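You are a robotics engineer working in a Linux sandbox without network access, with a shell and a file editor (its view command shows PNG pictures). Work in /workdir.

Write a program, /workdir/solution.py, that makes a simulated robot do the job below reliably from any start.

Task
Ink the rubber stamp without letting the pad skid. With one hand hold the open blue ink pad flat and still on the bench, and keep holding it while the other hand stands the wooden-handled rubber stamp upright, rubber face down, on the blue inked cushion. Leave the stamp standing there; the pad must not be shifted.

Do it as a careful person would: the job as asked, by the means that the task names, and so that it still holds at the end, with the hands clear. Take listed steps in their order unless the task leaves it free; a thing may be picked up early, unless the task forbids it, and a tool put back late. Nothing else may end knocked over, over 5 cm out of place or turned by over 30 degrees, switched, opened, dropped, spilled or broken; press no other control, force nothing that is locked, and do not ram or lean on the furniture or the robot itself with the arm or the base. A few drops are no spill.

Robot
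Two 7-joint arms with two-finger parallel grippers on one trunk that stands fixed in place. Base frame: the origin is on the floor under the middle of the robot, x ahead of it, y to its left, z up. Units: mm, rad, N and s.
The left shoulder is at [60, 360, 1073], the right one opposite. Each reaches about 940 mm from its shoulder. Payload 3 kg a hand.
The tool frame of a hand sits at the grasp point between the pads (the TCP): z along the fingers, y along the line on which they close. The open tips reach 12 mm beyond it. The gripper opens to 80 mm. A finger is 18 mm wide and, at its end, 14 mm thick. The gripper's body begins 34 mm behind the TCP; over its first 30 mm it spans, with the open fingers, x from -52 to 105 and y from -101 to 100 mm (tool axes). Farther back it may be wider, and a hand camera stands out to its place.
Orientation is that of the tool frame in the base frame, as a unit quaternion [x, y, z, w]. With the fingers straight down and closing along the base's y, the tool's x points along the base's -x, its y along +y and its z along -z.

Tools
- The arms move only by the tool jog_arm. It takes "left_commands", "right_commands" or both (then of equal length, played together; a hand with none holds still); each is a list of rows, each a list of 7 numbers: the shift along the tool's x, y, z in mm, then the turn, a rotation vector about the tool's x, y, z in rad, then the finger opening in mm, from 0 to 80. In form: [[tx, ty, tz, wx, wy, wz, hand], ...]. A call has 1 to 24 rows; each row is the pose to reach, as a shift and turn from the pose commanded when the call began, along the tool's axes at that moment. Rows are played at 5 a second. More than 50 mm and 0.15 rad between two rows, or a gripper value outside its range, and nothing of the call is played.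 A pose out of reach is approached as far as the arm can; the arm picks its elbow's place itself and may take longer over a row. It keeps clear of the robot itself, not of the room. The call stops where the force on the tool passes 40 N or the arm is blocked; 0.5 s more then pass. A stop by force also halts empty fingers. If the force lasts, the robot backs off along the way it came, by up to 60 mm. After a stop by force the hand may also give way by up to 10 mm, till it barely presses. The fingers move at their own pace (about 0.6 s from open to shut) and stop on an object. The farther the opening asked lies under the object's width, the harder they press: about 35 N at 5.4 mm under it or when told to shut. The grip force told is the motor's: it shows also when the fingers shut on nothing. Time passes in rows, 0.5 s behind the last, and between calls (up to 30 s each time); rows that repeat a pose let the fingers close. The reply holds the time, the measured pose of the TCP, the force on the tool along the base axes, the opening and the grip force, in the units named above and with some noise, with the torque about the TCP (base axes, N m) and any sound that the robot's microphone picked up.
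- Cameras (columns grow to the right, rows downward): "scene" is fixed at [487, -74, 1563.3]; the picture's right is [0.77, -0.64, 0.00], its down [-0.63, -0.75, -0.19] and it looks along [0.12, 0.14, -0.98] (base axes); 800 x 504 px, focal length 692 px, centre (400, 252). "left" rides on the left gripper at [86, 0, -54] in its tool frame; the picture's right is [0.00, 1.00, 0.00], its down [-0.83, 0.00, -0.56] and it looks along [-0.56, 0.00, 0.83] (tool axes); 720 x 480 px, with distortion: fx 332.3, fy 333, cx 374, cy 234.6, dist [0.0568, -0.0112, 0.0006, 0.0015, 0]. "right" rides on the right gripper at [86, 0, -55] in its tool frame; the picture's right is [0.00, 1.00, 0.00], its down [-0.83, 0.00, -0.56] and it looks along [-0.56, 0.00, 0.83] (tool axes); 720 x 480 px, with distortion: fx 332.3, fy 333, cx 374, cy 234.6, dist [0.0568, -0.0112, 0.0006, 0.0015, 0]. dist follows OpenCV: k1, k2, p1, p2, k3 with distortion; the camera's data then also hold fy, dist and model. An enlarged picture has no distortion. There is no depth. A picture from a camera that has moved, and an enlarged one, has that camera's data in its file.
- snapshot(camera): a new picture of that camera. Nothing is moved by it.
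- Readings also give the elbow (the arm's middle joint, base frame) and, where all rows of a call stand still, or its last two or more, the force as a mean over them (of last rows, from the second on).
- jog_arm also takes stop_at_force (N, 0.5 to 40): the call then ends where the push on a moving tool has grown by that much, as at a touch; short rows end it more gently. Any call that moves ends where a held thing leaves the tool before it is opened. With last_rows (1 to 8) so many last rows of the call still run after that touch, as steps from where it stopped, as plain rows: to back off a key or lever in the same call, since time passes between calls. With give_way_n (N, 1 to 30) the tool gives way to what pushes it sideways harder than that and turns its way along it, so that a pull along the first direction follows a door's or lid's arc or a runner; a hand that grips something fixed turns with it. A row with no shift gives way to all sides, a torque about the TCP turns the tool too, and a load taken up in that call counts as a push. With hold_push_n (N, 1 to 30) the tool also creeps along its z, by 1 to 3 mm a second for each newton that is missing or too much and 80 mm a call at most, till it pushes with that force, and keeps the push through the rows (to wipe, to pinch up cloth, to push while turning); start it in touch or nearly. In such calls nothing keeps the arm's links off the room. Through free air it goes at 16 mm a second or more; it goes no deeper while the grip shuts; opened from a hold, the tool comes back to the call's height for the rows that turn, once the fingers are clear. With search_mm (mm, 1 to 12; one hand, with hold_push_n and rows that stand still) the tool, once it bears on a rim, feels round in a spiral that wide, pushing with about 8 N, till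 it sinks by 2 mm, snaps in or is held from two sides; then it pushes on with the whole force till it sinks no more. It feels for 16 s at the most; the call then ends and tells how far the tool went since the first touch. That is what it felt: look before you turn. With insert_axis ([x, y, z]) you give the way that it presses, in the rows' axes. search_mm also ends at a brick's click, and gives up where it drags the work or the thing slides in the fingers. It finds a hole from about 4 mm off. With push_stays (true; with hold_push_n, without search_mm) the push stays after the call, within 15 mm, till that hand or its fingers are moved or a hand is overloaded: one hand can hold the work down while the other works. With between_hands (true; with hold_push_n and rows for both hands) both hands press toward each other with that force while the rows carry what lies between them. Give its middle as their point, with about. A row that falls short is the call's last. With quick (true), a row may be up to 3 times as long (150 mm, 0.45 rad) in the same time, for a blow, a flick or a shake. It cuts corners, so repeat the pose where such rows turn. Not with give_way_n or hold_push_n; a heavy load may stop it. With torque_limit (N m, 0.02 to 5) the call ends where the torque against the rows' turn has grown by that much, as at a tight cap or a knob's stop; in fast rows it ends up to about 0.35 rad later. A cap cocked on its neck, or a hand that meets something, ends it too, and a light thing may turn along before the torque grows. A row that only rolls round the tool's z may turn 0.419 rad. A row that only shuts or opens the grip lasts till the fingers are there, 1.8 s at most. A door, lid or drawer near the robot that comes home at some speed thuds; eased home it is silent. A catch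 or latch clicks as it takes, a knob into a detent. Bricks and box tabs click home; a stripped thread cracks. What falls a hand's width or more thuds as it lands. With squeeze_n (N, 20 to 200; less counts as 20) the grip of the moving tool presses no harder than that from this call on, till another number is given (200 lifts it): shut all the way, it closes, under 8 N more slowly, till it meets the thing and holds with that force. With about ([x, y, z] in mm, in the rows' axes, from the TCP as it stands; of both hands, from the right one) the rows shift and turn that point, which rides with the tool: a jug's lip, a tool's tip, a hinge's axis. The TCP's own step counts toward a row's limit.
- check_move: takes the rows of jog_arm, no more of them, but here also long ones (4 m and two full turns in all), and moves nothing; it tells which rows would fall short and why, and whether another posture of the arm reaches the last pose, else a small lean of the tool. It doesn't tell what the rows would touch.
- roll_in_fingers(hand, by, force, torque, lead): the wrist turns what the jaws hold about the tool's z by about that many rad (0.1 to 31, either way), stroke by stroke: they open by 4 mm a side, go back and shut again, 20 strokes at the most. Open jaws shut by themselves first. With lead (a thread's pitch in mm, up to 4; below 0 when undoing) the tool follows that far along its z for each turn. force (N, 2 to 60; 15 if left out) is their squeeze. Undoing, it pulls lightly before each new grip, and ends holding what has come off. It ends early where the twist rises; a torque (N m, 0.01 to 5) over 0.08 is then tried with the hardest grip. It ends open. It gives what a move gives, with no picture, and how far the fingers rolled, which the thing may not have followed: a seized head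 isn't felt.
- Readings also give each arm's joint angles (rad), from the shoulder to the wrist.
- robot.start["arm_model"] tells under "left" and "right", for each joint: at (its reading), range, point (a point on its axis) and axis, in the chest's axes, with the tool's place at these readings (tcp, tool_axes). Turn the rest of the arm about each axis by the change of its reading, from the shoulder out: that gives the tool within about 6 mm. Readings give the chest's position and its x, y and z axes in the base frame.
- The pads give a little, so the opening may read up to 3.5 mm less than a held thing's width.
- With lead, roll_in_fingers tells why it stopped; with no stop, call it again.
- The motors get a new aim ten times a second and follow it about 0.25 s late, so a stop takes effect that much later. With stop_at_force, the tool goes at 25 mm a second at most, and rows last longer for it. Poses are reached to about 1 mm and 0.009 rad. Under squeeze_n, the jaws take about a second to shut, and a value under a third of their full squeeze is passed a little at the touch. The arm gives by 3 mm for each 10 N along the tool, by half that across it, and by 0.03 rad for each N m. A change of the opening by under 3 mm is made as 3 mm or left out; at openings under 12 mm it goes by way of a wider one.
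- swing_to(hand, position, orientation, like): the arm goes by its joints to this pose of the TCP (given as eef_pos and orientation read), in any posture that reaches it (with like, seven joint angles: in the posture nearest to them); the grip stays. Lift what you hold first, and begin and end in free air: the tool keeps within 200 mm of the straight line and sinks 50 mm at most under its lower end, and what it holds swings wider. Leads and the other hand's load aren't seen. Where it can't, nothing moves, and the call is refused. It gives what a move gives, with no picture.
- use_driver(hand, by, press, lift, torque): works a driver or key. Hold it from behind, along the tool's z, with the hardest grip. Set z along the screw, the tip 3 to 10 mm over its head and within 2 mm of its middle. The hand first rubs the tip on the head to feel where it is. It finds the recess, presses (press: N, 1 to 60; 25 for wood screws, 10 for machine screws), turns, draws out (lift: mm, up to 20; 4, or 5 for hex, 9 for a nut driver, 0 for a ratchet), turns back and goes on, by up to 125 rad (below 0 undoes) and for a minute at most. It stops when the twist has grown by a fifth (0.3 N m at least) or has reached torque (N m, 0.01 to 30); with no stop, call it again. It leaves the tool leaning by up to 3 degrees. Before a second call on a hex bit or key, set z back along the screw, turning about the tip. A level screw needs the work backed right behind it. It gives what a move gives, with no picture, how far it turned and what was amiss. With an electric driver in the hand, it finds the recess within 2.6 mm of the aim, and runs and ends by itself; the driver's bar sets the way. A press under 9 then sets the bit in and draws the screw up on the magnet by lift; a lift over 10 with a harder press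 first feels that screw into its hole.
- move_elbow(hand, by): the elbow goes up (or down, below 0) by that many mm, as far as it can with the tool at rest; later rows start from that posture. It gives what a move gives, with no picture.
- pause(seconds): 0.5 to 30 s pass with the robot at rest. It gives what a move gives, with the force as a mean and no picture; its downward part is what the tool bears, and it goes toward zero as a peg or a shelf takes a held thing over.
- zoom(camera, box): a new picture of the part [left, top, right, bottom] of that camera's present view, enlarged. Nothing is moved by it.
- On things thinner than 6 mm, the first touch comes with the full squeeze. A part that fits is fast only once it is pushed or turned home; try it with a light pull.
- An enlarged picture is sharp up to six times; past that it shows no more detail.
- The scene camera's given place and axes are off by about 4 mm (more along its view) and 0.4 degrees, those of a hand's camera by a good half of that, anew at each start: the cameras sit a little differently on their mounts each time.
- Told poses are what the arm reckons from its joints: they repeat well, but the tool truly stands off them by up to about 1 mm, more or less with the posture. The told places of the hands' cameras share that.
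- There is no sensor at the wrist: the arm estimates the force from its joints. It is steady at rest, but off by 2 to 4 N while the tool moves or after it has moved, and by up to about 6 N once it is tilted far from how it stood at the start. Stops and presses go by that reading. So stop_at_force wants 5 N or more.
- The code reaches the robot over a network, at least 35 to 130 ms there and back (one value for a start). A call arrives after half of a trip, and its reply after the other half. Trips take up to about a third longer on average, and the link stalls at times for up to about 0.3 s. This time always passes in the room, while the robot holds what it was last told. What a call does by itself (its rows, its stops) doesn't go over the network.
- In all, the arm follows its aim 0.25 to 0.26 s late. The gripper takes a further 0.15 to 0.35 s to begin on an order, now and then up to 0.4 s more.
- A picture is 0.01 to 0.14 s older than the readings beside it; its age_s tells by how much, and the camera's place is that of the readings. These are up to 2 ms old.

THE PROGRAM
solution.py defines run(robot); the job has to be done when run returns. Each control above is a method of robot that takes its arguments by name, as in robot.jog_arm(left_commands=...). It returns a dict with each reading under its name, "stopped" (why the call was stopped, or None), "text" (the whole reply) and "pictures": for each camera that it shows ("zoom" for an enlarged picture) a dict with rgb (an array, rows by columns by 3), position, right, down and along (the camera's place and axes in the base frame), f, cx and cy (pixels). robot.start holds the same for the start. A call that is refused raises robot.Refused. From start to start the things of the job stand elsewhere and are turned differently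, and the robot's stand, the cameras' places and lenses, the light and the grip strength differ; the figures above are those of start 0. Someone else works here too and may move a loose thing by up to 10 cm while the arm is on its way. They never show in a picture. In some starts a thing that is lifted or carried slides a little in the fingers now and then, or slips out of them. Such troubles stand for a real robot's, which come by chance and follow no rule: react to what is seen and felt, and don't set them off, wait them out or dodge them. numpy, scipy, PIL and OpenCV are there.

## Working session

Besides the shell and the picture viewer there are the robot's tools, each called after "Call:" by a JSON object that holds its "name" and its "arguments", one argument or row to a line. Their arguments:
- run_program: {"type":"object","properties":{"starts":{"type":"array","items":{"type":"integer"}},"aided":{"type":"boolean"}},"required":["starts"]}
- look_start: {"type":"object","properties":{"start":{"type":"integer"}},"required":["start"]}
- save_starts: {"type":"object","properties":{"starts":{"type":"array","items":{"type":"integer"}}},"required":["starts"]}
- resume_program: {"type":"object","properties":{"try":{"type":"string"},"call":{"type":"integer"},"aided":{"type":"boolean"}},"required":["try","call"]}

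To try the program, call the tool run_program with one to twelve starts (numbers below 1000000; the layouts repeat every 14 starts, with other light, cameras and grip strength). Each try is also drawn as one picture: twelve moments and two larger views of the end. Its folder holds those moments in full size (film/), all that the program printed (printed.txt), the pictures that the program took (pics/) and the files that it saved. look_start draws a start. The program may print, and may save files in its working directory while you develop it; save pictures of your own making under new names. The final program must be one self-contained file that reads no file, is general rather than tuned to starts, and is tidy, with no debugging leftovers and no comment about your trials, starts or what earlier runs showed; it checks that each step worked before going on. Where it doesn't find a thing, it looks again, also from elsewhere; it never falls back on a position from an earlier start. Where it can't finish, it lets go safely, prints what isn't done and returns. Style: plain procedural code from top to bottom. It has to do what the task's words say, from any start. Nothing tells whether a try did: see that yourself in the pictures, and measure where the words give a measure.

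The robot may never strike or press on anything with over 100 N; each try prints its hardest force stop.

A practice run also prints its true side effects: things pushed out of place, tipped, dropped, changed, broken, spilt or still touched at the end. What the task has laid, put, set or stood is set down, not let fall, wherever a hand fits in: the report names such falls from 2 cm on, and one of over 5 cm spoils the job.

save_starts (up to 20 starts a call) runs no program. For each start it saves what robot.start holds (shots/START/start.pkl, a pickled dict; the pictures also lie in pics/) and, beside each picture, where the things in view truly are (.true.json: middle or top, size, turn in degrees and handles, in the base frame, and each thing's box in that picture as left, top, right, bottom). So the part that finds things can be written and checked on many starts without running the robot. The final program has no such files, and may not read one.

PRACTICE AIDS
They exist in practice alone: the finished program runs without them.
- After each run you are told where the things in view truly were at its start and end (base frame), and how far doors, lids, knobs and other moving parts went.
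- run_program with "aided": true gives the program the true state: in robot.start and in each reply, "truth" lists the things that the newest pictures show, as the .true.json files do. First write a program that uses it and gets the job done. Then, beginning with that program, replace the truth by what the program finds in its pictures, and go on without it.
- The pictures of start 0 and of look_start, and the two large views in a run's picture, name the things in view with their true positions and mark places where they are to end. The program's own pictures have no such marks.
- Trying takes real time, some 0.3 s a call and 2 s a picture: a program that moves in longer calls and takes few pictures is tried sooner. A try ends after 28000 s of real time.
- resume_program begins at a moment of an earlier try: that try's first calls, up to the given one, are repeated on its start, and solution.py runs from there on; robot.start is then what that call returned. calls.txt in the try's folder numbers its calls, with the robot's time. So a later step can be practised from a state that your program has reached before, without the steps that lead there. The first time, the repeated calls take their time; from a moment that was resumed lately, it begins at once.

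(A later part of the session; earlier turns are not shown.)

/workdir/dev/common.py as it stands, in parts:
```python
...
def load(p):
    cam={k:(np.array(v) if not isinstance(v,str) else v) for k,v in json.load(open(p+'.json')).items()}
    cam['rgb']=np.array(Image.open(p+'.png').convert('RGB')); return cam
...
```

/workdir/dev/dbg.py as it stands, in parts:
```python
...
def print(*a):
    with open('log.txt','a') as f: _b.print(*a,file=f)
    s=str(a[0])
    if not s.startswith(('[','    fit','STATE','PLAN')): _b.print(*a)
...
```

```bash
cd /workdir; cat dev/p4_run.py; cat dev/dbg.py; cat dev/build.sh dev/mk.sh
```

```text
# ---------------------------------------------------------------- moving

class Setback(Exception):
    """A step didn't work as it should; the job is begun anew."""


def as_rows(origin, poses, opening):
    return [[*to_local(origin, position).tolist(), *Rotation.from_matrix(origin[1].T @ rot).as_rotvec().tolist(),
             float(opening)] for position, rot in poses]


def jog(job, hand, poses, opening, **options):
    """Play the poses as rows of one call; tells why the call was stopped, if it was."""
    job["now"] = job["robot"].jog_arm(**{hand + "_commands": as_rows(tool_pose(job, hand), poses, opening)}, **options)
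    if job["carrier"] and job["now"][job["carrier"] + "_gripper_width"] < 0.6 * KNOB_WIDTH:
        job["carrier"] = None
        raise Setback("the stamp isn't between the fingers")
    return job["now"]["stopped"]


def move(job, hand, poses, opening, step=36.0, **options):
    """Go through the poses on straight legs of step mm a row, and check that the hand has arrived."""
    way = []
    for start, end in zip([tool_pose(job, hand), *poses], poses):
        swing = np.abs(tool_angles(hand, end[1]) - tool_angles(hand, start[1])).sum()
        count = int(max(np.linalg.norm(end[0] - start[0]) / step, swing / min(0.12, step / 200))) + 1
        way += zip(*between(hand, start, end, np.arange(1, count + 1) / count))
    for first in range(0, len(way), 24):
        part = way[first:first + 24]
        stopped = jog(job, hand, part, opening, **options)
        position, rot = tool_pose(job, hand)
        if stopped or np.linalg.norm(position - part[-1][0]) > 12 or angle_between(rot, part[-1][1]) > 0.06:
            raise Setback(f"the {hand} hand didn't get where it should ({stopped or 'it fell short'})")


def set_fingers(job, hand, opening):
    jog(job, hand, [tool_pose(job, hand)] * 3, opening)


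def lower_to_touch(job, hand, pose):
    """Lower the shut hand slowly till it meets something near pose; after a stop higher up, it feels on."""
    for _ in range(3):
        height = tool_pose(job, hand)[0][2] - pose[0][2]
        stopped = jog(job, hand, [shifted(pose, z * UP) for z in np.linspace(height, -11, 15)[1:]], 0, stop_at_force=5)
        if not stopped or tool_pose(job, hand)[0][2] < pose[0][2] + 6:
            return bool(stopped)
    return False


def park(job, hand):
    """Take an empty hand straight up from whatever it is near, and then back beside the trunk."""
    pose = tool_pose(job, hand)
    if job["bench"] is not None and pose[0][2] < job["bench"] + TRAVEL_HEIGHT:
        opening = np.clip(job["now"][hand + "_gripper_width"], 0, 80)
        move(job, hand, [shifted(pose, 20 * UP), shifted(pose, TRAVEL_HEIGHT * UP)], opening, step=24)
    if np.linalg.norm(pose[0] - PARK[hand][0]) > 10:
        move(job, hand, [PARK[hand]], 80)


# ---------------------------------------------------------------- looking

CAMERAS = ("scene", *HANDS)
LOOKOUTS = [(520, 220, 0.0), (700, 260, 0.0), (560, 330, 0.9)]


def as_view(job, picture):
    return read_view(picture, np.vstack([arm_balls(job["arms"][hand], np.array([job["now"][hand + "_joint angles"]]),
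                                                   job["now"][hand + "_gripper_width"])[0] for hand in HANDS]))


def look(job, camera):
    return as_view(job, job["robot"].snapshot(camera=camera)["pictures"][camera])


def look_around(job):
    """Yield all views so far: first with the empty hands parked, then from one lookout after another."""
    for hand in sorted(HANDS, key=lambda hand: -tool_pose(job, hand)[0][2]):
        if hand != job["carrier"]:
            park(job, hand)
    views = [look(job, camera) for camera in CAMERAS]
    yield views
    for x, y, yaw in () if job["carrier"] else LOOKOUTS:
        for hand, side in zip(HANDS, (1, -1)):
            move(job, hand, [(np.array([x, side * y, PARK[hand][0][2]]), tool_rot(side * yaw, 0))], 80)
        views += [look(job, hand) for hand in HANDS]
        yield views


def survey(job, views):
    """Find the pad, the stamp, the bench and what else stands on it; False if pad or stamp doesn't show."""
    pads = [pad for pad in (find_pad(view, job["bench"]) for view in views) if pad is not None]
    if not pads:
        return False
    bench = job["bench"] if job["bench"] is not None else np.median([pad[0][2] for pad in pads])
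    pad = np.append(pads[0][0][:2], bench), pads[0][1]
    inside, bare = map_bench(views, bench)
    if job["carrier"]:
        stamp = compose(tool_pose(job, job["carrier"]), inverse(job["grasp"]))
        job.update(pad=pad, bare=bare, stamp=shifted(stamp, -CARRY_HEIGHT * UP))
        return True
    stamp = find_stamp(views, bench, inside)
    if stamp is None:
        return False
    job.update(bench=bench, pad=pad, inside=inside, bare=bare, stamp=stamp,
               clutter=cKDTree(map_clutter(views, bench, inside, pad, stamp)))
    return True


def cushion_in_sight(view, pad):
    """The share of the cushion that the robot doesn't hide, less for a view from low down."""
    spots = to_base(pad, [[x, y, CUSHION_TOP] for x in range(-50, 51, 10) for y in range(-30, 31, 10)])
    sight = view["position"] - spots
    return np.mean((sample(view, view["clear"], spots) > 0.5) * sight[:, 2] / np.linalg.norm(sight, axis=1))


def match_pad(view, pad):
    return fit_shape(view, "blue", CUSHION_SHAPE, pad, [4, 4, 3, 0, 0, 0.05], size=200, must_show=0.3)


def check_pad(job, cameras):
    """Measure the pad again, if one of the cameras shows enough of it."""
    view = max((look(job, camera) for camera in cameras), key=lambda view: cushion_in_sight(view, job["pad"]))
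    if cushion_in_sight(view, job["pad"]) > 0.3:
        pad, contrast = match_pad(view, job["pad"])
        if contrast < 0.7 or np.linalg.norm((pad[0] - job["pad"][0])[:2]) > 20:
            raise Setback("the pad isn't where it was")
        job["pad"] = np.append(pad[0][:2], job["bench"]), pad[1]


def measure_grasp(job):
    """The tool's pose in the frame of the held stamp, which may have slid in the fingers."""
    view, tool = look(job, job["carrier"]), tool_pose(job, job["carrier"])
    stamp, contrast = fit_shape(view, "wood", STAMP_SHAPE, compose(tool, inverse(job["grasp"])),
                                [3, 3, 3, 0.08, 0.08, 0.08], KNOB, size=150, must_show=0.5)
    return compose(inverse(stamp), tool)


# ---------------------------------------------------------------- the steps of the job

def choose_plan(job):
    """The cheapest plan that the robot itself also finds within reach, or None."""
    for plan in list_plans(job)[:8] if tilt_of(job["stamp"][1]) < 0.5 else ():
        stamper, holder = plan["stamper"], plan["holder"]
        pick, hold = compose(job["stamp"], plan["grasp"]), compose(job["pad"], plan["hold"])
        down = compose(compose(job["pad"], plan["goal"]), plan["grasp"])
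        wait = shifted(down, plan["aside"] + CARRY_HEIGHT * UP)
        keys = {stamper: [tool_pose(job, stamper), shifted(pick, TRAVEL_HEIGHT * UP), pick, wait, wait, wait, down],
                holder: [PARK[holder]] * 4 + [shifted(hold, TRAVEL_HEIGHT * UP), hold, hold]}
        commands = {}
        for hand, poses in keys.items():
            origin = tool_pose(job, hand)
            legs = [between(hand, a, b, [1 / 3, 2 / 3, 1]) for a, b in zip([origin, *poses], poses)]
            commands[hand + "_commands"] = as_rows(origin, [pose for leg in legs for pose in zip(*leg)],
                                                   KNOB_WIDTH if hand == stamper else 0)
        if "fall short" not in job["robot"].check_move(**commands)["text"]:
            return plan
    return None


def pick_up_stamp(job, hand, grasp):
    park(job, other(hand))
    move(job, hand, approach(compose(job["stamp"], grasp)), 80)
    for least_contrast, farthest in ((0.7, 35), (0.6, 12)):
        stamp, contrast = fit_shape(look(job, hand), "wood", STAMP_SHAPE, job["stamp"], [5, 5, 5, 0, 0, 0.12],
                                    KNOB, size=150, must_show=0.7)
        if contrast < least_contrast or np.linalg.norm(stamp[0] - job["stamp"][0]) > farthest:
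            raise Setback("the stamp isn't where it was")
        job["stamp"] = stamp
        move(job, hand, [compose(stamp, grasp)], 80, step=10, stop_at_force=9)
    if tilt_of(stamp[1]) < 0.5 and not over_pad(job["pad"], stamp[0], 30):
        job["bench"] = job["pad"][0][2] = stamp[0][2]
    set_fingers(job, hand, 0)
    job.update(carrier=hand, grasp=grasp)
    move(job, hand, [shifted(tool_pose(job, hand), CARRY_HEIGHT * UP)], 0, step=10)


def let_go(job):
    hand, job["carrier"] = job["carrier"], None
    set_fingers(job, hand, RELEASE_OPENING)
    if job["now"][hand + "_gripper_width"] < KNOB_WIDTH + 12:
        set_fingers(job, hand, 80)


def stand_on_bench(job):
    """Stand the stamp on a bare part of the bench, where it can be taken with a better grasp."""
    for _, hand, grasp, goal in list_restands(job)[:1]:
        if not job["carrier"]:
            pick_up_stamp(job, hand, grasp)
        move(job, hand, [shifted(compose(goal, grasp), CARRY_HEIGHT * UP)], 0, step=20)
        lower_to_touch(job, hand, compose(goal, grasp))
        let_go(job)


def hold_pad(job, plan):
    hand = plan["holder"]
    for height in (TRAVEL_HEIGHT, 45):
        move(job, hand, [shifted(compose(job["pad"], plan["hold"]), height * UP)], 80)
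        check_pad(job, CAMERAS)
    hold = compose(job["pad"], plan["hold"])
    set_fingers(job, hand, 0)
    move(job, hand, [shifted(hold, 22 * UP)], 0, step=12)
    if not lower_to_touch(job, hand, hold):
        raise Setback("the fingers didn't meet the pad's lid")
    tool = tool_pose(job, hand)
    jog(job, hand, [tool] * 8, 0, hold_push_n=8, push_stays=True, insert_axis=(-UP @ tool[1]).tolist())


def stand_on_cushion(job, plan):
    hand = plan["stamper"]
    for _ in range(2):
        measure_grasp(job)
        down = compose(compose(job["pad"], plan["goal"]), plan["grasp"])
        move(job, hand, [shifted(down, (CARRY_HEIGHT - CUSHION_TOP) * UP)], 0, step=16)
        check_pad(job, [hand])
    if not lower_to_touch(job, hand, down):
        raise Setback("the stamp didn't meet the cushion")
    let_go(job)


def ink_stamp(job, plan):
    stamper, holder = plan["stamper"], plan["holder"]
    if not job["carrier"]:
        pick_up_stamp(job, stamper, plan["grasp"])
    down = compose(compose(job["pad"], plan["goal"]), plan["grasp"])
    wait = shifted(down, plan["aside"] + (CARRY_HEIGHT - CUSHION_TOP) * UP)
    move(job, stamper, [wait], 0, step=24)
    try:
        hold_pad(job, plan)
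        try:
            stand_on_cushion(job, plan)
        finally:
            if job["carrier"]:
                move(job, stamper, [shifted(wait, -plan["aside"]), wait], 0, step=16)
            else:
                way = leaving(tool_pose(job, stamper), plan["aside"])[:1] + leaving(down, plan["aside"])[1:]
                move(job, stamper, way, RELEASE_OPENING, step=16)
                park(job, stamper)
    finally:
        park(job, holder)


def stamp_stands_on_cushion(job, plan):
    for views in look_around(job):
        view = max(views, key=lambda view: cushion_in_sight(view, job["pad"]))
        if cushion_in_sight(view, job["pad"]) > 0.6:
            break
    pad, pad_contrast = match_pad(view, job["pad"])
    stamp, stamp_contrast = fit_shape(view, "wood", STAMP_SHAPE, compose(pad, plan["goal"]), [4, 4, 0, 0, 0, 0.1], size=150)
    face = to_local(pad, to_base(stamp, BLOCK[BLOCK[:, 2] == 0]))[:, :2]
    return min(pad_contrast, stamp_contrast) > 0.7 and np.all(np.abs(face) < CUSHION_HALF)


def run(robot):
    arms = {hand: read_arm(robot.start, hand) for hand in HANDS}
    job = dict(robot=robot, now=robot.start, arms=arms, bench=None, carrier=None)
    job["parked"] = {hand: arm_balls(arms[hand], solve_arm(arms[hand], *(part[None] for part in PARK[hand]))[0], 80)
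                     for hand in HANDS}
    found = survey(job, [as_view(job, robot.start["pictures"][camera]) for camera in CAMERAS])
    for attempt in range(8):
        try:
            if not (found and attempt == 0) and not any(survey(job, views) for views in look_around(job)):
                raise Setback("the pad or the stamp isn't to be seen")
            plan = choose_plan(job)
            if plan is None:
                stand_on_bench(job)
                continue
            ink_stamp(job, plan)
            if stamp_stands_on_cushion(job, plan):
                print("The stamp stands on the cushion.")
                return
        except (Setback, robot.Refused) as setback:
            print("Beginning anew:", setback)

# ---- development wrappers
_T={}
import builtins as _b
def print(*a):
    with open('log.txt','a') as f: _b.print(*a,file=f)
    s=str(a[0])
    if not s.startswith(('[','    fit','STATE','PLAN')): _b.print(*a)
np.set_printoptions(suppress=True)
def _truth():
    t=_T.get('truth') or []
    st=[a for a in t if a['name']=='rubber stamp']; top=[a for a in t if a['name']=='ink pad' and 'top' in a]
    return (st[0] if st else None),(top[0] if top else None)
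class _Proxy:
    def __init__(s,r): s.r=r; s.start=r.start; s.Refused=r.Refused; s.n=0; _T['truth']=r.start.get('truth')
    def __getattr__(s,name):
        f=getattr(s.r,name)
        def g(**kw):
            r=f(**kw); s.n+=1
            if r.get('truth') and r.get('pictures'): _T['truth']=r['truth']
            if name=='check_move': print(f'[{s.n}] check:',r['text'][:300])
            elif name in('jog_arm','pause'):
                hs=[h for h in HANDS if h+'_commands' in kw] or HANDS
                o={k:v for k,v in kw.items() if 'commands' not in k and k!='insert_axis'}
                for h in hs: print(f"[{s.n}] {r['time']:.1f} {h[0]} n{len(kw.get(h+'_commands',[]))} {r[h+'_eef_pos']} F{r[h+'_wrist_force']} w{r[h+'_gripper_width']} g{r[h+'_grip_force']}",o or '',(r['stopped'] or '')[:75], ('| other F%s press %s'%(r[other(h)+'_wrist_force'],r.get(other(h)+'_still pressing with')) if r.get(other(h)+'_still pressing with') else ''), {k:v for k,v in r.items() if 'sound' in k or 'heard' in k} or '')
            return r
        return g
_look=look
def look(job,camera):
    v=_look(job,camera); v['name']=camera; v['truth']=_T.get('truth'); return v
_fit=fit_shape
def fit_shape(view,colour,shape,pose,free,*a,**k):
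    p,c=_fit(view,colour,shape,pose,free,*a,**k)
    if k.get('size',0)>=150:
        if view.get('truth'): _T['truth']=view['truth']
        st,top=_truth(); e=''
        if colour=='wood':
            if st: e='err %s yaw %.0f true tilt %s'%((to_base(p,[0,0,39])-st['centre']).round(1),(np.degrees(yaw_of(p[1]))-st['yaw']+90)%180-90,st['tilt'])
        else:
            e='sight %.2f '%cushion_in_sight(view,pose)
            if top: e+='err %s yaw %.1f'%((p[0]+14*UP-top['top']).round(1),(np.degrees(yaw_of(p[1]))-top['yaw']+90)%180-90)
        _T['n']=_T.get('n',0)+1
        print('    fit%02d'%_T['n'],view.get('name',''),colour,p[0].round(1),'yaw %.0f tilt %.1f c %.2f'%(np.degrees(yaw_of(p[1])),np.degrees(tilt_of(p[1])),c),'moved',(p[0]-pose[0]).round(1),e)
        im=view['rgb'].copy()
        for part in shape: cv2.polylines(im,[cv2.convexHull(np.int32(project(view,to_base(p,part))*16))],True,(255,0,255),1,cv2.LINE_AA,4)
        cv2.imwrite('fit%02d.jpg'%_T['n'],im[...,::-1])
    return p,c
_choose=choose_plan
def choose_plan(job):
    P=_choose(job); A=lambda h,R:np.degrees(tool_angles(h,R)[:2]*[1,-1]).round()
    print('STATE pad',job['pad'][0].round(),round(np.degrees(yaw_of(job['pad'][1]))),'stamp',job['stamp'][0].round(),'tilt',round(np.degrees(tilt_of(job['stamp'][1]))),'carrier',job['carrier'])
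    if P is None: print('PLAN none'); return P
    S,H=P['stamper'],P['holder']
    print('PLAN',S,'cost %.0f'%P['cost'],'pick',A(S,job['stamp'][1]@P['grasp'][1]),'set',A(S,job['pad'][1]@P['goal'][1]@P['grasp'][1]),'hold',A(H,job['pad'][1]@P['hold'][1]),P['hold'][0].round(),'goal',P['goal'][0],'aside',P['aside'].round(),'bench %.1f'%job['bench'])
    return P
_run=run
def run(robot): _run(_Proxy(robot))
cd /workdir; cat dev/p1_see.py dev/p2_arm.py dev/p3_plan.py dev/p4_run.py > dev/sol.py 2>/dev/null
cd /workdir; sh dev/build.sh; cat dev/sol.py dev/dbg.py > solution.py
```

```bash
cd /workdir; cat dev/common.py dev/t4.py dev/t5.py dev/cases.py dev/t6.py dev/t7.py; ls runs; ls /tmp/base.txt /tmp/cases.pkl; cp -r dev dev_old2
```

```text
import sys,pickle,json,time; sys.path.insert(0,'/workdir/dev')
from sol import *
from PIL import Image
def load(p):
    cam={k:(np.array(v) if not isinstance(v,str) else v) for k,v in json.load(open(p+'.json')).items()}
    cam['rgb']=np.array(Image.open(p+'.png').convert('RGB')); return cam
def shot(i):
    s=pickle.load(open(f'/workdir/shots/{i}/start.pkl','rb'))
    arms={h:read_arm(s,h) for h in HANDS}
    balls=np.vstack([arm_balls(arms[h],np.array([s[h+'_joint angles']]),80)[0] for h in HANDS])
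    views=[read_view(s['pictures'][c],balls) for c in ('scene','left','right')]
    t=json.load(open(f'/workdir/shots/{i}/pics/000_scene.true.json'))['things']
    top=[a for a in t if a['name']=='ink pad' and 'top' in a][0]; st=[a for a in t if a['name']=='rubber stamp'][0]
    return s,arms,views,top,st
from common import *
def mkjob(i,pad=None,stamp=None):
    s,arms,views,top,st=shot(i)
    p=(np.array(top['top'])-14*UP,turn('z',np.radians(top['yaw']))); q=(np.array(st['centre'])-39*UP,turn('z',np.radians(st['yaw'])))
    inside,bare=map_bench(views,720)
    C=map_clutter(views,720,inside,p,q)
    job=dict(arms=arms,bench=720,inside=inside,bare=bare,pad=pad or p,stamp=stamp or q,clutter=cKDTree(C),now=s,carrier=None)
    job["parked"] = {hand: arm_balls(arms[hand], solve_arm(arms[hand], *(part[None] for part in PARK[hand]))[0], 80) for hand in HANDS}
    return job
def show(job,P):
    S,H=P['stamper'],P['holder']
    pick=compose(job['stamp'],P['grasp']); st=compose(compose(job['pad'],P['goal']),P['grasp']); ho=compose(job['pad'],P['hold'])
    A=lambda h,p:np.degrees(tool_angles(h,p[1])[:2]*[1,-1]).round().astype(int)
    cs,bs=judge(job,S,st[0][None],st[1][None],56); ch,bh=judge(job,H,ho[0][None],ho[1][None],0)
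    q=lambda h,p:solve_arm(job['arms'][h],p[0][None],p[1][None])[0][0].round(1)
    room=lambda b:(job['clutter'].query(b[0,:,:3])[0]-b[0,:,3]).min()
    return f"{S[0]} cost {P['cost']:.0f} pick {A(S,pick)} set {A(S,st)} hold {A(H,ho)} goal {P['goal'][0][0]:.0f} {np.degrees(yaw_of(P['goal'][1])):.0f} at {P['hold'][0][:2].round()} gap {gaps(bs,bh)[0,0]:.0f} room {room(bs):.0f} {room(bh):.0f} aside {P['aside'][:2].round()} q4 {q(S,pick)[3]} {q(S,st)[3]} {q(H,ho)[3]}"
if __name__=='__main__':
  for i in range(int(sys.argv[1]),int(sys.argv[2])):
    job=mkjob(i); t0=time.time(); plans=list_plans(job)
    print(i,len(plans),show(job,plans[0]) if plans else None,'%.1fs'%(time.time()-t0),flush=True)
from t4 import *
import warnings
jobs,cases=pickle.load(open('/tmp/cases.pkl','rb'))
def casejob(k):
    i,pad=cases[k]; job=dict(jobs[i],pad=pad)
    if over_pad(pad,job['stamp'][0],45):
        v=job['stamp'][0]-to_base(pad,[0,36,0]); job['stamp']=(to_base(pad,[0,36,0])+v/np.linalg.norm(v)*150,job['stamp'][1])
    return job
if __name__=='__main__':
  ks=[int(a) for a in sys.argv[2:]] or range(len(cases))
  for k in ks[int(sys.argv[1])::2]:
    job=casejob(k); t0=time.time(); plans=list_plans(job); p=job['pad']
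    print('%3d L%2d pad %s %4.0f'%(k,cases[k][0],p[0][:2].round(),np.degrees(yaw_of(p[1]))),show(job,plans[0]) if plans else 'NONE pairs %d'%len(list_pairs(job,'left')+list_pairs(job,'right')),'%.1fs'%(time.time()-t0),flush=True)
from t4 import *
rng=np.random.default_rng(1); cases=[]; jobs={}
for i in range(14):
    job=mkjob(i); jobs[i]={k:v for k,v in job.items() if k!='now'}; jobs[i]['now']={k:v for k,v in job['now'].items() if k!='pictures'}
    n=0
    while n<10:
        a=rng.uniform(0,2*np.pi); d=rng.uniform(45,100); c=to_base(job['pad'],[0,36,0])+d*np.array([np.cos(a),np.sin(a),0])
        R=turn('z',rng.uniform(-.26,.26))@job['pad'][1]; pad=(c-R@[0,36,0],R)
        corners=to_base(pad,[[x,y,12] for x in(-55,0,55) for y in(-36,36,108)])
        if grid_value(job['inside'],c[None])[0]<40 or job['clutter'].query(corners)[0].min()<25: continue
        cases.append((i,pad)); n+=1
pickle.dump((jobs,cases),open('/tmp/cases.pkl','wb'))
from t5 import *
warnings.simplefilter('ignore')
rng=np.random.default_rng(0)
def rot3(yaw,lean,roll): return Rotation.from_euler("ZYX",np.column_stack([yaw,-lean,roll])).as_matrix()@FINGERS_DOWN
def jud(job,hand,P,R,op):
    c,b=judge(job,hand,P,R,op); low=np.where(b[...,3]>45,b[...,2]-b[...,3],999).min(1)<730; c[low]=np.inf; return c,b
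def study(k):
    job=casejob(k); pad=job['pad']; res={}
    for S in HANDS:
        H=other(S); N=16000
        yaw=rng.uniform(0,2*np.pi,N); lean=np.radians(rng.uniform(-85,50,N)); lean[:N//2]=np.radians(rng.uniform(-45,45,N//2))
        roll=np.radians(rng.choice([0,0,-20,20,-10,10],N)); al=rng.choice([-10,0,10],N); ac=rng.choice([0,0,-6,6],N)
        R=rot3(yaw,lean,roll); P=np.column_stack([al,ac,np.full(N,14.)])+KNOB-1.5*UP-3*R[:,:,2]
        gc,gb=jud(job,S,to_base(pad,P),pad[1]@R,56); gc+=25*lean**2+.8*abs(al)+abs(ac)+60*roll**2
        N=24000
        hy=rng.uniform(0,2*np.pi,N); hl=np.radians(rng.uniform(-43,27,N)); hr=np.radians(rng.choice([0,0,-14,14,-8,8],N))
        tray=rng.random(N)<.3
        x=np.where(tray,rng.choice([-41,41],N),rng.choice([-36,36,0,-36,36],N)); y=np.where(tray,rng.choice([-20,0,20],N),72+rng.choice([-17,0,17],N))
        HR=rot3(hy,hl,hr); z=np.where(tray,15,4)+7*abs(np.sin(hl))+12*abs(np.sin(hr)); sp=np.column_stack([x,y,z])
        hc,hb=jud(job,H,to_base(pad,sp-12*HR[:,:,2]),pad[1]@HR,0); hc+=25*hl**2
        subsets={'base':(roll==0)&(ac==0)&(lean>-.79),'sroll':(ac==0)&(lean>-.79),'steep':(roll==0)&(ac==0),'all':roll==roll}
        hsub={'lid':(hr==0)&~tray,'hroll':~tray,'tray':hr==0}
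        for gn,hn in (('base','lid'),('sroll','lid'),('steep','lid'),('base','hroll'),('base','tray'),('all','lid'),('all','hroll'),('all','tray')):
            gi=np.flatnonzero(subsets[gn]&(gc<110)); hi=np.flatnonzero(hsub[hn]&(hc<110))
            if not len(gi) or not len(hi): res.setdefault((gn,hn),(np.inf,'')); continue
            gi=rng.permutation(gi)[:250]; hi=rng.permutation(hi)[:450]
            st=np.array([stamp_balls(compose(pad,(np.array([a,b,14.]),np.eye(3))))[0] for a,b in zip(al[gi],ac[gi])])
            G=np.minimum(gaps(gb[gi],hb[hi]),gaps(st,hb[hi])+8); C=gap_cost(G)+gc[gi,None]+hc[hi]
            a,b=np.unravel_index(C.argmin(),C.shape); g,h=gi[a],hi[b]; D=np.degrees
            ang=lambda hd,R:D(tool_angles(hd,pad[1]@R)*[1,-1,1]).round().astype(int)
            r=(C[a,b],f"{S[0]} set {ang(S,R[g])} {al[g]},{ac[g]} c{gc[g]:.0f} hold {ang(H,HR[h])} at {x[h]},{y[h]} c{hc[h]:.0f} gap {G[a,b]:.0f}")
            if r[0]<res.get((gn,hn),(np.inf,))[0] or (gn,hn) not in res: res[gn,hn]=r
    print(k,'pad',pad[0][:2].round(),round(np.degrees(yaw_of(pad[1]))),' '.join('%s/%s %.0f'%(*n,r[0]) for n,r in res.items()))
    for n in (('all','lid'),('all','tray')): print('      ',n,res[n][1],flush=True)
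ks=[20,22,23,25,28,33,38,55,57,62,66,81,82,84,86,101,104,120,126,127,129,88]
for k in ks[int(sys.argv[1])::2]: study(k)
from t4 import *
job=mkjob(2); pad=job['pad']; arm=job['arms']['right']
for lean in (24,15,-40):
  for yaw in range(0,91,15):
    R=tool_rot(np.radians([yaw+(180 if lean<0 else 0)]),np.radians([lean])); P=to_base(pad,[[31,72,7]])-12*R[:,:,2]
    q,c=solve_arm(arm,P,R); p,r,pts,ax=forward(arm,q)
    c2,b=judge(job,'right',P,R,0)
    print(lean,yaw,q.round(2),c.round(),c2.round(),(p-P).round(1),np.linalg.norm(pts[0,4]-pts[0,0]).round(),gaps(stamp_balls(shifted(pad,14*UP)),b).round())
002_start4
003_start4
006_start9
007_start0
007_start9
008_start0
008_start9
009_start1
009_start10
009_start11
009_start12
009_start13
009_start2
009_start3
009_start4
009_start5
009_start6
009_start7
009_start8
/tmp/base.txt
/tmp/cases.pkl
```

View /workdir/start0/pics/000_scene.png

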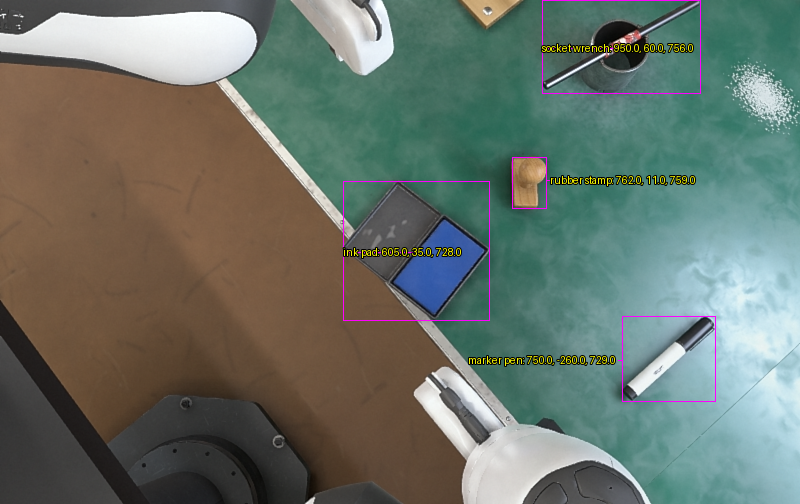

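```bash
cd /workdir; sort -n /tmp/base.txt | awk '{print}' | grep -E "NONE|cost (1[2-9][0-9]|[2-9][0-9][0-9])" | cut -c1-170; echo; sort -n /tmp/base.txt | head -5 | cut -c1-200; grep -h "wood" runs/009_start*/log.txt | cut -c1-150 | head -40
```

```text
 20 L 2 pad [788.  10.]  -94 NONE pairs 0 1.3s
 22 L 2 pad [813. -46.]  -91 NONE pairs 0 1.3s
 23 L 2 pad [817.   2.]  -93 NONE pairs 0 1.3s
 25 L 2 pad [ 808. -115.]  -80 NONE pairs 0 1.3s
 27 L 2 pad [813. -47.]  -96 NONE pairs 0 1.3s
 28 L 2 pad [807. -29.]  -81 NONE pairs 0 1.2s
 33 L 3 pad [ 765. -154.]  -55 r cost 206 pick [-26  30] set [50 30] hold [110 -40] goal 0 0 at [-40.  74.] gap 23 room 41 11 aside [-120.    0.] q4 1.5 1.7 0.6 3.1s
 37 L 3 pad [ 682. -201.]  -74 l cost 144 pick [-71  45] set [-14  45] hold [151  15] goal -10 0 at [ 2. 88.] gap 26 room 76 18 aside [  0. 170.] q4 1.9 1.3 1.0 5.2s
 38 L 3 pad [ 740. -145.]  -70 r cost 207 pick [-11  20] set [50 20] hold [110 -40] goal 10 0 at [-41.  72.] gap 17 room 59 20 aside [ -60. -104.] q4 1.6 1.7 0.8 3.4s
 55 L 5 pad [ 857. -121.]  117 NONE pairs 0 1.3s
 57 L 5 pad [890. -12.]  115 NONE pairs 0 1.3s
 58 L 5 pad [ 813. -128.]  117 l cost 167 pick [-22  45] set [-63  45] hold [57 24] goal 10 0 at [-35.  90.] gap 25 room 57 14 aside [  0. 120.] q4 1.9 0.7 1.7 2.3s
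 59 L 5 pad [856. -42.]  119 l cost 151 pick [-22  38] set [-61  38] hold [74 24] goal 10 0 at [-36.  89.] gap 29 room 13 50 aside [-60. 104.] q4 1.9 0.6 1.3 2.6s
 61 L 6 pad [767. -48.]   76 l cost 165 pick [-42  38] set [-89  38] hold [46 24] goal 10 -15 at [-37.  88.] gap 11 room 48 11 aside [  0. 120.] q4 1.5 1.1 1.9 2.9s
 62 L 6 pad [801. -80.]   90 l cost 212 pick [-42  38] set [-75  38] hold [60 24] goal 10 -15 at [-37.  74.] gap 11 room 38 3 aside [  0. 120.] q4 1.5 0.9 1.7 3.0s
 63 L 6 pad [762. -22.]   73 l cost 137 pick [-72  10] set [-107   10] hold [43 24] goal 10 0 at [-37.  88.] gap 14 room 50 19 aside [  0. 120.] q4 1.0 0.8 1.8 2.7s
 66 L 6 pad [ 761. -108.]   71 l cost 273 pick [-57  45] set [-94  45] hold [161 -40] goal 10 0 at [-33.  94.] gap 15 room 23 -3 aside [  0. 170.] q4 1.4 0.8 2.0 3.6s
 67 L 6 pad [ 737. -108.]   73 l cost 194 pick [-57  45] set [-92  45] hold [163 -40] goal 10 0 at [-33.  94.] gap 15 room 45 16 aside [ 60. 104.] q4 1.4 1.1 2.1 3.1s
 68 L 6 pad [800. -81.]   80 l cost 205 pick [-57  45] set [-85  45] hold [50 24] goal 10 0 at [-37.  88.] gap 14 room 32 5 aside [  0. 120.] q4 1.4 0.7 1.8 3.0s
 81 L 8 pad [924. -60.]   31 NONE pairs 0 1.3s
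 82 L 8 pad [913. -25.]   23 NONE pairs 0 1.3s
 84 L 8 pad [928. -74.]   24 NONE pairs 0 1.3s
 85 L 8 pad [889. -30.]   12 r cost 178 pick [-5 45] set [57 45] hold [-63  24] goal -10 -180 at [-34.  91.] gap 22 room 68 26 aside [-104.  -60.] q4 0.9 0.8 0.8 2.4s
 86 L 8 pad [905.  25.]    6 NONE pairs 0 1.3s
 88 L 8 pad [889. -36.]    8 r cost 202 pick [-5 45] set [53 45] hold [113 -40] goal -10 -180 at [-35.  93.] gap 25 room 72 30 aside [-170.    0.] q4 0.9 0.8 0.9 2.8s
 89 L 8 pad [845.  30.]   30 r cost 122 pick [-5 45] set [60 45] hold [-60  24] goal -10 165 at [33. 91.] gap 35 room 90 16 aside [-120.    0.] q4 0.9 1.0 1.1 3.6s
101 L10 pad [713. 241.]  -92 r cost 294 pick [65 45] set [43 45] hold [-122   15] goal 10 0 at [-36.  88.] gap 32 room 84 -20 aside [-104.   60.] q4 1.5 1.0 1.0 5.7s
104 L10 pad [780. 141.]  -79 r cost 268 pick [80 45] set [71 45] hold [-79  24] goal 10 0 at [-38.  60.] gap 15 room 14 1 aside [-120.    0.] q4 1.4 0.9 1.0 4.6s
105 L10 pad [718. 250.]  -96 r cost 330 pick [65 45] set [39 45] hold [-126   15] goal 10 0 at [-36.  74.] gap 27 room 88 -19 aside [-120.    0.] q4 1.5 0.9 1.0 6.4s
108 L10 pad [723. 119.] -100 r cost 141 pick [80 38] set [50 38] hold [ 80 -32] goal 10 0 at [-39.  72.] gap 24 room 88 8 aside [-104.   60.] q4 1.4 1.4 1.0 3.8s
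120 L12 pad [ 907. -129.]   78 r cost 325 pick [-12  45] set [63 45] hold [-207  -40] goal -10 0 at [35. 93.] gap 12 room 37 43 aside [  -0. -120.] q4 1.3 0.6 0.6 1.3s
126 L12 pad [ 900. -132.]   98 NONE pairs 0 1.7s
127 L12 pad [882. -41.]   85 NONE pairs 0 1.8s
128 L12 pad [ 880. -125.]   79 r cost 226 pick [-12  45] set [64 45] hold [-191  -40] goal -10 0 at [33. 94.] gap 15 room 24 76 aside [  -0. -120.] q4 1.3 1.0 1.0 4.1s
129 L12 pad [888. -65.]   94 NONE pairs 0 1.6s

  0 L 0 pad [670. -21.]    9 r cost 41 pick [19 20] set [159  20] hold [-21  24] goal 0 -180 at [-37.  88.] gap 35 room 121 182 aside [  60. -104.] q4 1.0 1.3 2.1 3.1s
  1 L 0 pad [645. -60.]   12 r cost 36 pick [-11  10] set [132  10] hold [-48  24] goal 0 180 at [-35.  90.] gap 39 room 89 190 aside [120.   0.] q4 1.1 1.7 2.1 3.1s
  2 L 0 pad [698.  14.]   12 r cost 39 pick [ 4 20] set [147  20] hold [-18  24] goal 0 -180 at [-37.  88.] gap 43 room 80 149 aside [  -0. -120.] q4 1.0 1.0 2.0 3.1s
  3 L 0 pad [634.  57.]   18 r cost 33 pick [94 20] set [63 20] hold [-102   24] goal 0 0 at [35. 90.] gap 44 room 153 78 aside [104. -60.] q4 1.1 1.8 1.9 2.8s
  4 L 0 pad [695. -21.]   12 r cost 68 pick [ 4 30] set [147  30] hold [-18  24] goal 0 -180 at [-37.  88.] gap 44 room 85 171 aside [  -0. -120.] q4 0.9 1.0 2.0 3.9s
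    fit03 left wood [724.4 158.1 719.7] yaw 63 tilt 0.0 c 0.97 moved [-6.8  4.   7.1] err [-1.6  0.1 -0.3] yaw -1 true tilt 0
    fit04 left wood [725.1 158.7 717.3] yaw 62 tilt 0.0 c 0.97 moved [ 0.7  0.7 -2.4] err [-0.9  0.7 -2.7] yaw -2 true tilt 0
    fit07 left wood [750.9 149.3 749.6] yaw 88 tilt 2.6 c 0.91 moved [-0.4  1.   2.4] err [-2.4 -0.8 -0.4] yaw -1 true tilt 0
    fit09 left wood [749.9  31.2 750.3] yaw 88 tilt 3.3 c 0.91 moved [-1.3  1.   2.2] err [-2.4 -1.6  0.2] yaw -1 true tilt 0
    fit12 scene wood [750.   30.8 729.6] yaw 90 tilt 0.0 c 0.89 moved [-0.9  0.7  0. ] err [ 0.   4.8 -4.4] yaw -0 true tilt 0
    fit04 right wood [595.8 246.3 718.3] yaw 110 tilt 0.0 c 0.89 moved [1.8 2.7 0.4] err [-0.2  4.3 -1.7] yaw 0 true tilt 0
    fit05 right wood [596.1 248.5 717.8] yaw 110 tilt 0.0 c 0.71 moved [ 0.3  2.2 -0.5] err [ 0.1  6.5 -2.2] yaw 0 true tilt 0
    fit08 right wood [630.9  65.7 751.2] yaw 86 tilt 1.5 c 0.83 moved [-1.7 -2.6  2.3] err [1.  3.  0.2] yaw -2 true tilt 1
    fit10 right wood [690.5 168.7 749.8] yaw 87 tilt 2.0 c 0.89 moved [-1.4 -3.   2.5] err [ 1.3  3.4 -0.2] yaw -1 true tilt 1
    fit13 scene wood [688.1 166.8 730.9] yaw 88 tilt 0.0 c 0.88 moved [-5.7 -4.7  0. ] err [-1.9  2.8 -3.1] yaw 1 true tilt 0
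    fit03 left wood [739.  347.2 716.4] yaw 41 tilt 0.0 c 0.89 moved [ 1.2 -2.3 -9.2] err [ 0.  -0.8 -3.6] yaw -1 true tilt 0
    fit04 left wood [738.6 347.3 718.7] yaw 41 tilt 0.0 c 0.71 moved [-0.4  0.1  2.4] err [-0.4 -0.7 -1.3] yaw -1 true tilt 0
    fit02 right wood [623.8 197.3 715.3] yaw 3 tilt 0.0 c 0.95 moved [ 3.7 -0.9 -7.2] err [ 4.8  0.3 -4.7] yaw 0 true tilt 0
    fit03 right wood [626.4 198.2 714.7] yaw 3 tilt 0.0 c 0.75 moved [ 2.6  0.8 -0.6] err [ 7.4  1.2 -5.3] yaw 0 true tilt 0
    fit11 right wood [ 701.8 -216.3  748.6] yaw 83 tilt 1.9 c 0.95 moved [ 0.9 -4.2  3.6] err [-0.5  3.9 -2.4] yaw 1 true tilt 2
    fit13 right wood [ 850.9 -130.8  747.5] yaw 82 tilt 3.2 c 0.80 moved [ 1.7 -2.9  3. ] err [-0.2  4.9 -3.6] yaw -0 true tilt 2
    fit16 scene wood [ 852.1 -132.6  730.6] yaw 82 tilt 0.0 c 0.89 moved [ 2.6 -4.7  0. ] err [-0.9  1.4 -3.4] yaw -0 true tilt 0
    fit03 right wood [725.3 105.7 715.2] yaw 14 tilt 0.0 c 0.87 moved [-5.2 -5.5  2.3] err [ 0.3  1.7 -4.8] yaw 3 true tilt 0
    fit04 right wood [725.6 105.7 715.5] yaw 12 tilt 0.0 c 0.81 moved [ 0.3 -0.   0.3] err [ 0.6  1.7 -4.5] yaw 1 true tilt 0
    fit12 right wood [ 799.4 -165.8  746.4] yaw 34 tilt 1.0 c 0.82 moved [-0.7  1.5  1. ] err [-0.1  2.8 -4.6] yaw -0 true tilt 1
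    fit14 right wood [739.6 -63.3 748.2] yaw 34 tilt 1.9 c 0.86 moved [-0.7  0.6  2.4] err [-0.6  0.7 -2.9] yaw -0 true tilt 1
    fit17 scene wood [742.6 -66.4 730.2] yaw 32 tilt 0.0 c 0.89 moved [ 1.6 -2.6  0. ] err [ 6.6  3.6 -3.8] yaw -1 true tilt 0
    fit03 left wood [705.3  73.4 719.1] yaw 109 tilt 0.0 c 0.83 moved [ 3.7 -9.4 -0.3] err [-0.7  0.4 -0.9] yaw 3 true tilt 0
    fit04 left wood [705.1  73.5 720.3] yaw 106 tilt 0.0 c 0.79 moved [-0.2  0.1  1.3] err [-0.9  0.5  0.3] yaw 0 true tilt 0
    fit07 left wood [689.9  74.9 751. ] yaw 90 tilt 0.5 c 0.81 moved [-0.6  0.9  0.3] err [-0.9  1.6  1. ] yaw 0 true tilt 0
    fit09 left wood [748.7 -29.2 751.7] yaw 91 tilt 0.0 c 0.83 moved [-1.   1.2  1.4] err [-2.3  1.7  1.7] yaw 1 true tilt 0
    fit12 scene wood [747.5 -26.6 733. ] yaw 90 tilt 0.0 c 0.88 moved [-4.8  3.6  0. ] err [-5.5  9.4 -1. ] yaw -1 true tilt 0
    fit04 right wood [682.   42.9 713.9] yaw 48 tilt 0.0 c 0.91 moved [ 3.3  4.3 -1.2] err [ 4.  -3.1 -6.1] yaw -1 true tilt 0
    fit05 right wood [682.2  43.  715.4] yaw 48 tilt 0.0 c 0.86 moved [0.1 0.1 1.5] err [ 4.2 -3.  -4.6] yaw -1 true tilt 0
    fit08 right wood [ 729.7 -238.8  746.7] yaw 117 tilt 0.8 c 0.72 moved [ 2.2 -0.7  0.7] err [ 4.2  3.  -4.3] yaw -1 true tilt 0
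    fit10 right wood [ 667.4 -136.3  747.3] yaw 116 tilt 0.2 c 0.83 moved [ 1.8 -1.3  1.2] err [ 4.3  1.6 -3.7] yaw -2 true tilt 0
    fit13 scene wood [ 665.8 -136.9  730.9] yaw 118 tilt 0.0 c 0.89 moved [-1.1 -2.7  0. ] err [-11.2   0.1  -3.1] yaw 0 true tilt 0
    fit04 right wood [643.9 149.2 715.5] yaw 169 tilt 0.0 c 0.88 moved [ 1.   2.9 -7.7] err [-3.1  2.2 -4.5] yaw -1 true tilt 0
    fit05 right wood [644.3 147.7 719. ] yaw 168 tilt 0.0 c 0.87 moved [ 0.4 -1.5  3.5] err [-2.7  0.7 -1. ] yaw -2 true tilt 0
    fit08 right wood [ 633.1 -208.   749.8] yaw 159 tilt 3.0 c 0.73 moved [-3.9  0.2 -0.4] err [-2.4  0.6 -1.3] yaw 0 true tilt 2
    fit10 right wood [ 693.7 -105.9  749.5] yaw 159 tilt 2.1 c 0.94 moved [-2.9 -1.3  0.8] err [-1.1  0.4 -0.6] yaw -0 true tilt 2
    fit13 scene wood [ 697.1 -112.9  732.8] yaw 159 tilt 0.0 c 0.86 moved [-1.  -7.7  0. ] err [ 1.1 -0.9 -1.2] yaw -0 true tilt 0
    fit03 left wood [760.2 216.  716.5] yaw 157 tilt 0.0 c 0.88 moved [0.1 0.1 1.8] err [ 0.2 -2.  -3.5] yaw -1 true tilt 0
    fit04 left wood [759.6 216.7 718.3] yaw 158 tilt 0.0 c 0.81 moved [-0.6  0.7  1.8] err [-0.4 -1.3 -1.7] yaw 0 true tilt 0
    fit07 left wood [797.9  66.5 746.1] yaw 114 tilt 0.4 c 0.83 moved [-1.3 -1.3 -2.1] err [-1.4 -0.5 -1.9] yaw 1 true tilt 1
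```

```bash
cd /workdir; cat runs/009_start7/log.txt | cut -c1-200 | head -50; python3 -c "
import pickle
s=pickle.load(open('shots/0/start.pkl','rb')); print(s['arm_model']['left']['range'])"
```

```text
    fit01  blue [705.1  76.7 716.4] yaw 43 tilt 0.0 c 0.95 moved [0.1 0.2 0.9] sight 0.98 err [-4.9 -3.3 -3.6] yaw 0.0
    fit02  blue [714.7  70.5 706.4] yaw 43 tilt 0.0 c 0.96 moved [-0.1  0.2  0.3] sight 0.67 err [  4.7  -9.5 -13.6] yaw -0.2
    fit03  blue [708.8  85.3 720.4] yaw 43 tilt 0.0 c 0.95 moved [-0.1 -0.4  0.3] sight 0.69 err [-1.2  5.3  0.4] yaw 0.2
[1] check: every row is in reach
STATE pad [705.  77. 716.] -137 stamp [665. 291. 716.] tilt 0 carrier None
PLAN left cost 34 pick [-74.  20.] set [-62.  20.] hold [103.  24.] [35. 90. 18.] goal [ 0.  0. 14.] aside [  0. 120.   0.] bench 716.4
[2] 12.0 r n10 [430.5, -449.9, 1049.4] F[0.3, 1.2, -0.1] w79.9 g0.2    
[3] 15.8 l n16 [660.7, 304.2, 843.2] F[1.5, -0.6, 1.9] w79.9 g0.1    
    fit04 left wood [663.2 291.1 714.6] yaw 32 tilt 0.0 c 0.92 moved [-1.6 -0.2 -1.7] err [-1.8 -2.9 -5.4] yaw 0 true tilt 0
[5] 19.4 l n7 [663.5, 292.0, 777.5] F[1.3, 0.8, 1.2] w79.9 g0.1 {'stop_at_force': 9}   
    fit05 left wood [662.5 290.6 713.9] yaw 34 tilt 0.0 c 0.86 moved [-0.6 -0.5 -0.7] err [-2.5 -3.4 -6.1] yaw 2 true tilt 0
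[7] 20.5 l n1 [661.5, 291.6, 777.8] F[2.4, 0.1, 1.6] w79.9 g0.1 {'stop_at_force': 9}   
[8] 22.3 l n3 [661.6, 291.5, 777.8] F[2.4, -0.1, 2.1] w30.0 g30.1    
[9] 23.9 l n4 [661.7, 291.0, 806.9] F[1.6, 0.2, -1.8] w30.0 g29.9    
[10] 25.5 l n5 [704.8, 198.4, 807.5] F[-0.2, 1.6, 1.3] w30.0 g29.7    
[11] 30.7 r n19 [739.1, -13.6, 857.9] F[0.6, 0.1, -1.0] w79.9 g0.0    
    fit06 scene blue [704.9  76.6 715.6] yaw -137 tilt 0.0 c 0.94 moved [-0.2 -0.   1.6] sight 0.94 err [-5.1 -3.4 -4.4] yaw -0.4
[15] 32.7 r n3 [740.3, -13.9, 776.4] F[1.1, 1.3, -0.5] w79.9 g0.0    
    fit07 scene blue [725.8  90.8 714.3] yaw -142 tilt 0.0 c 0.40 moved [20.9 14.2  0.4] sight 0.94 err [-41.2 -31.2  -5.7] yaw 1.5
[19] 36.0 r n6 [739.4, -12.7, 900.7] F[1.2, -1.1, -0.2] w79.9 g0.0    
[20] 40.6 r n19 [428.7, -449.5, 1050.5] F[-0.5, 1.4, 0.4] w79.9 g0.0    
Beginning anew: the pad isn't where it was
    fit08 scene blue [787.7 137.8 715.3] yaw 36 tilt 0.0 c 0.95 moved [-0.1  0.1  1.3] sight 0.97 err [-4.3 -3.2 -4.7] yaw 0.1
    fit09 left blue [792.9 134.9 711.6] yaw 35 tilt 0.0 c 0.83 moved [-2.5 -4.8 -2.3] sight 0.45 err [ 0.9 -6.1 -8.4] yaw -1.2
[24] check: every row is in reach
STATE pad [793. 135. 714.] -145 stamp [705. 196. 714.] tilt 0 carrier left
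PLAN left cost 117 pick [-62.  20.] set [-70.  20.] hold [230. -40.] [40. 88. 18.] goal [ 0.  0. 14.] aside [-104.   60.    0.] bench 713.9
[25] 46.0 l n2 [688.3, 196.3, 806.7] F[0.7, 1.0, 0.9] w30.0 g30.1    
[26] 51.5 r n24 [658.5, -156.5, 934.1] F[-1.5, 0.2, 1.8] w79.9 g0.2    
[27] 55.5 r n16 [810.6, 39.6, 856.7] F[-0.2, 0.1, 0.6] w79.9 g0.0    
    fit10 scene blue [787.8 137.5 714.1] yaw -144 tilt 0.0 c 0.95 moved [-5.1  2.6  0.2] sight 0.97 err [-4.2 -3.5 -5.9] yaw -0.1
[31] 57.5 r n3 [805.9, 42.8, 777.2] F[1.6, -0.8, 0.0] w79.9 g0.0    
    fit11 scene blue [787.8 137.6 714.7] yaw -144 tilt 0.0 c 0.95 moved [-0.   0.1  0.7] sight 0.97 err [-4.2 -3.4 -5.3] yaw 0.1
[35] 60.2 r n3 [806.3, 42.2, 777.0] F[0.2, -0.1, 0.1] w0.0 g23.5    
[36] 61.2 r n2 [806.3, 43.0, 754.2] F[-0.1, 0.1, 0.0] w0.0 g23.5    
[37] 63.6 r n14 [807.6, 42.9, 739.7] F[0.4, -0.8, 1.3] w0.0 g23.6 {'stop_at_force': 5} stopped in row 9 (right hand): the force on the tool changed by as much as   
[38] 65.0 r n14 [807.0, 42.9, 739.8] F[0.3, -0.2, 1.4] w0.0 g23.0 {'stop_at_force': 5} stopped in row 4 (right hand): the force on the tool changed by as much as   
[39] 66.3 r n14 [807.2, 42.7, 739.8] F[0.4, -0.5, 1.9] w0.0 g22.9 {'stop_at_force': 5} stopped in row 4 (right hand): the force on the tool changed by as much as   
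[40] 68.1 r n6 [806.3, 42.3, 863.4] F[-0.8, -0.6, -1.2] w0.0 g23.7    
[41] 73.5 r n24 [579.1, -252.3, 975.6] F[0.4, 0.5, -0.9] w79.9 g0.1    
[42] 77.3 r n16 [430.7, -449.7, 1051.3] F[0.9, -0.1, -0.7] w79.9 g0.1    
Beginning anew: the fingers didn't meet the pad's lid
    fit12 scene blue [786.9 137.5 715.7] yaw 36 tilt 0.0 c 0.95 moved [-0.2  0.3  1.8] sight 0.97 err [-5.1 -3.5 -4.3] yaw 0.1
    fit13 left blue [792.3 134.3 711.7] yaw 35 tilt 0.0 c 0.80 moved [ 2.  -2.  -2.2] sight 0.44 err [ 0.3 -6.7 -8.3] yaw -0.6
[46] check: every row is in reach
STATE pad [792. 134. 714.] -145 stamp [689. 195. 714.] tilt 0 carrier left
PLAN left cost 119 pick [-70.  20.] set [-70.  20.] hold [-115.  -40.] [40. 90. 18.] goal [ 0.  0. 14.] aside [-104.   60.    0.] bench 713.9
[47] 81.8 l n1 [687.7, 195.4, 807.5] F[2.4, 0.3, 0.5] w30.0 g30.1    
[48] 87.2 r n23 [811.5, 38.1, 854.6] F[-0.3, 0.4, -0.1] w79.9 g0.1    
    fit14 scene blue [787.2 137.  714.2] yaw -144 tilt 0.0 c 0.95 moved [-5.   2.8  0.2] sight 0.97 err [-4.8 -4.  -5.8] yaw 0.1
[[-2.86234, 2.86234], [-1.72788, 1.72788], [-2.86234, 2.86234], [0.10472, 3.03687], [-2.86234, 2.86234], [-0.57596, 3.12414], [-3.64774, 2.07694]]
```

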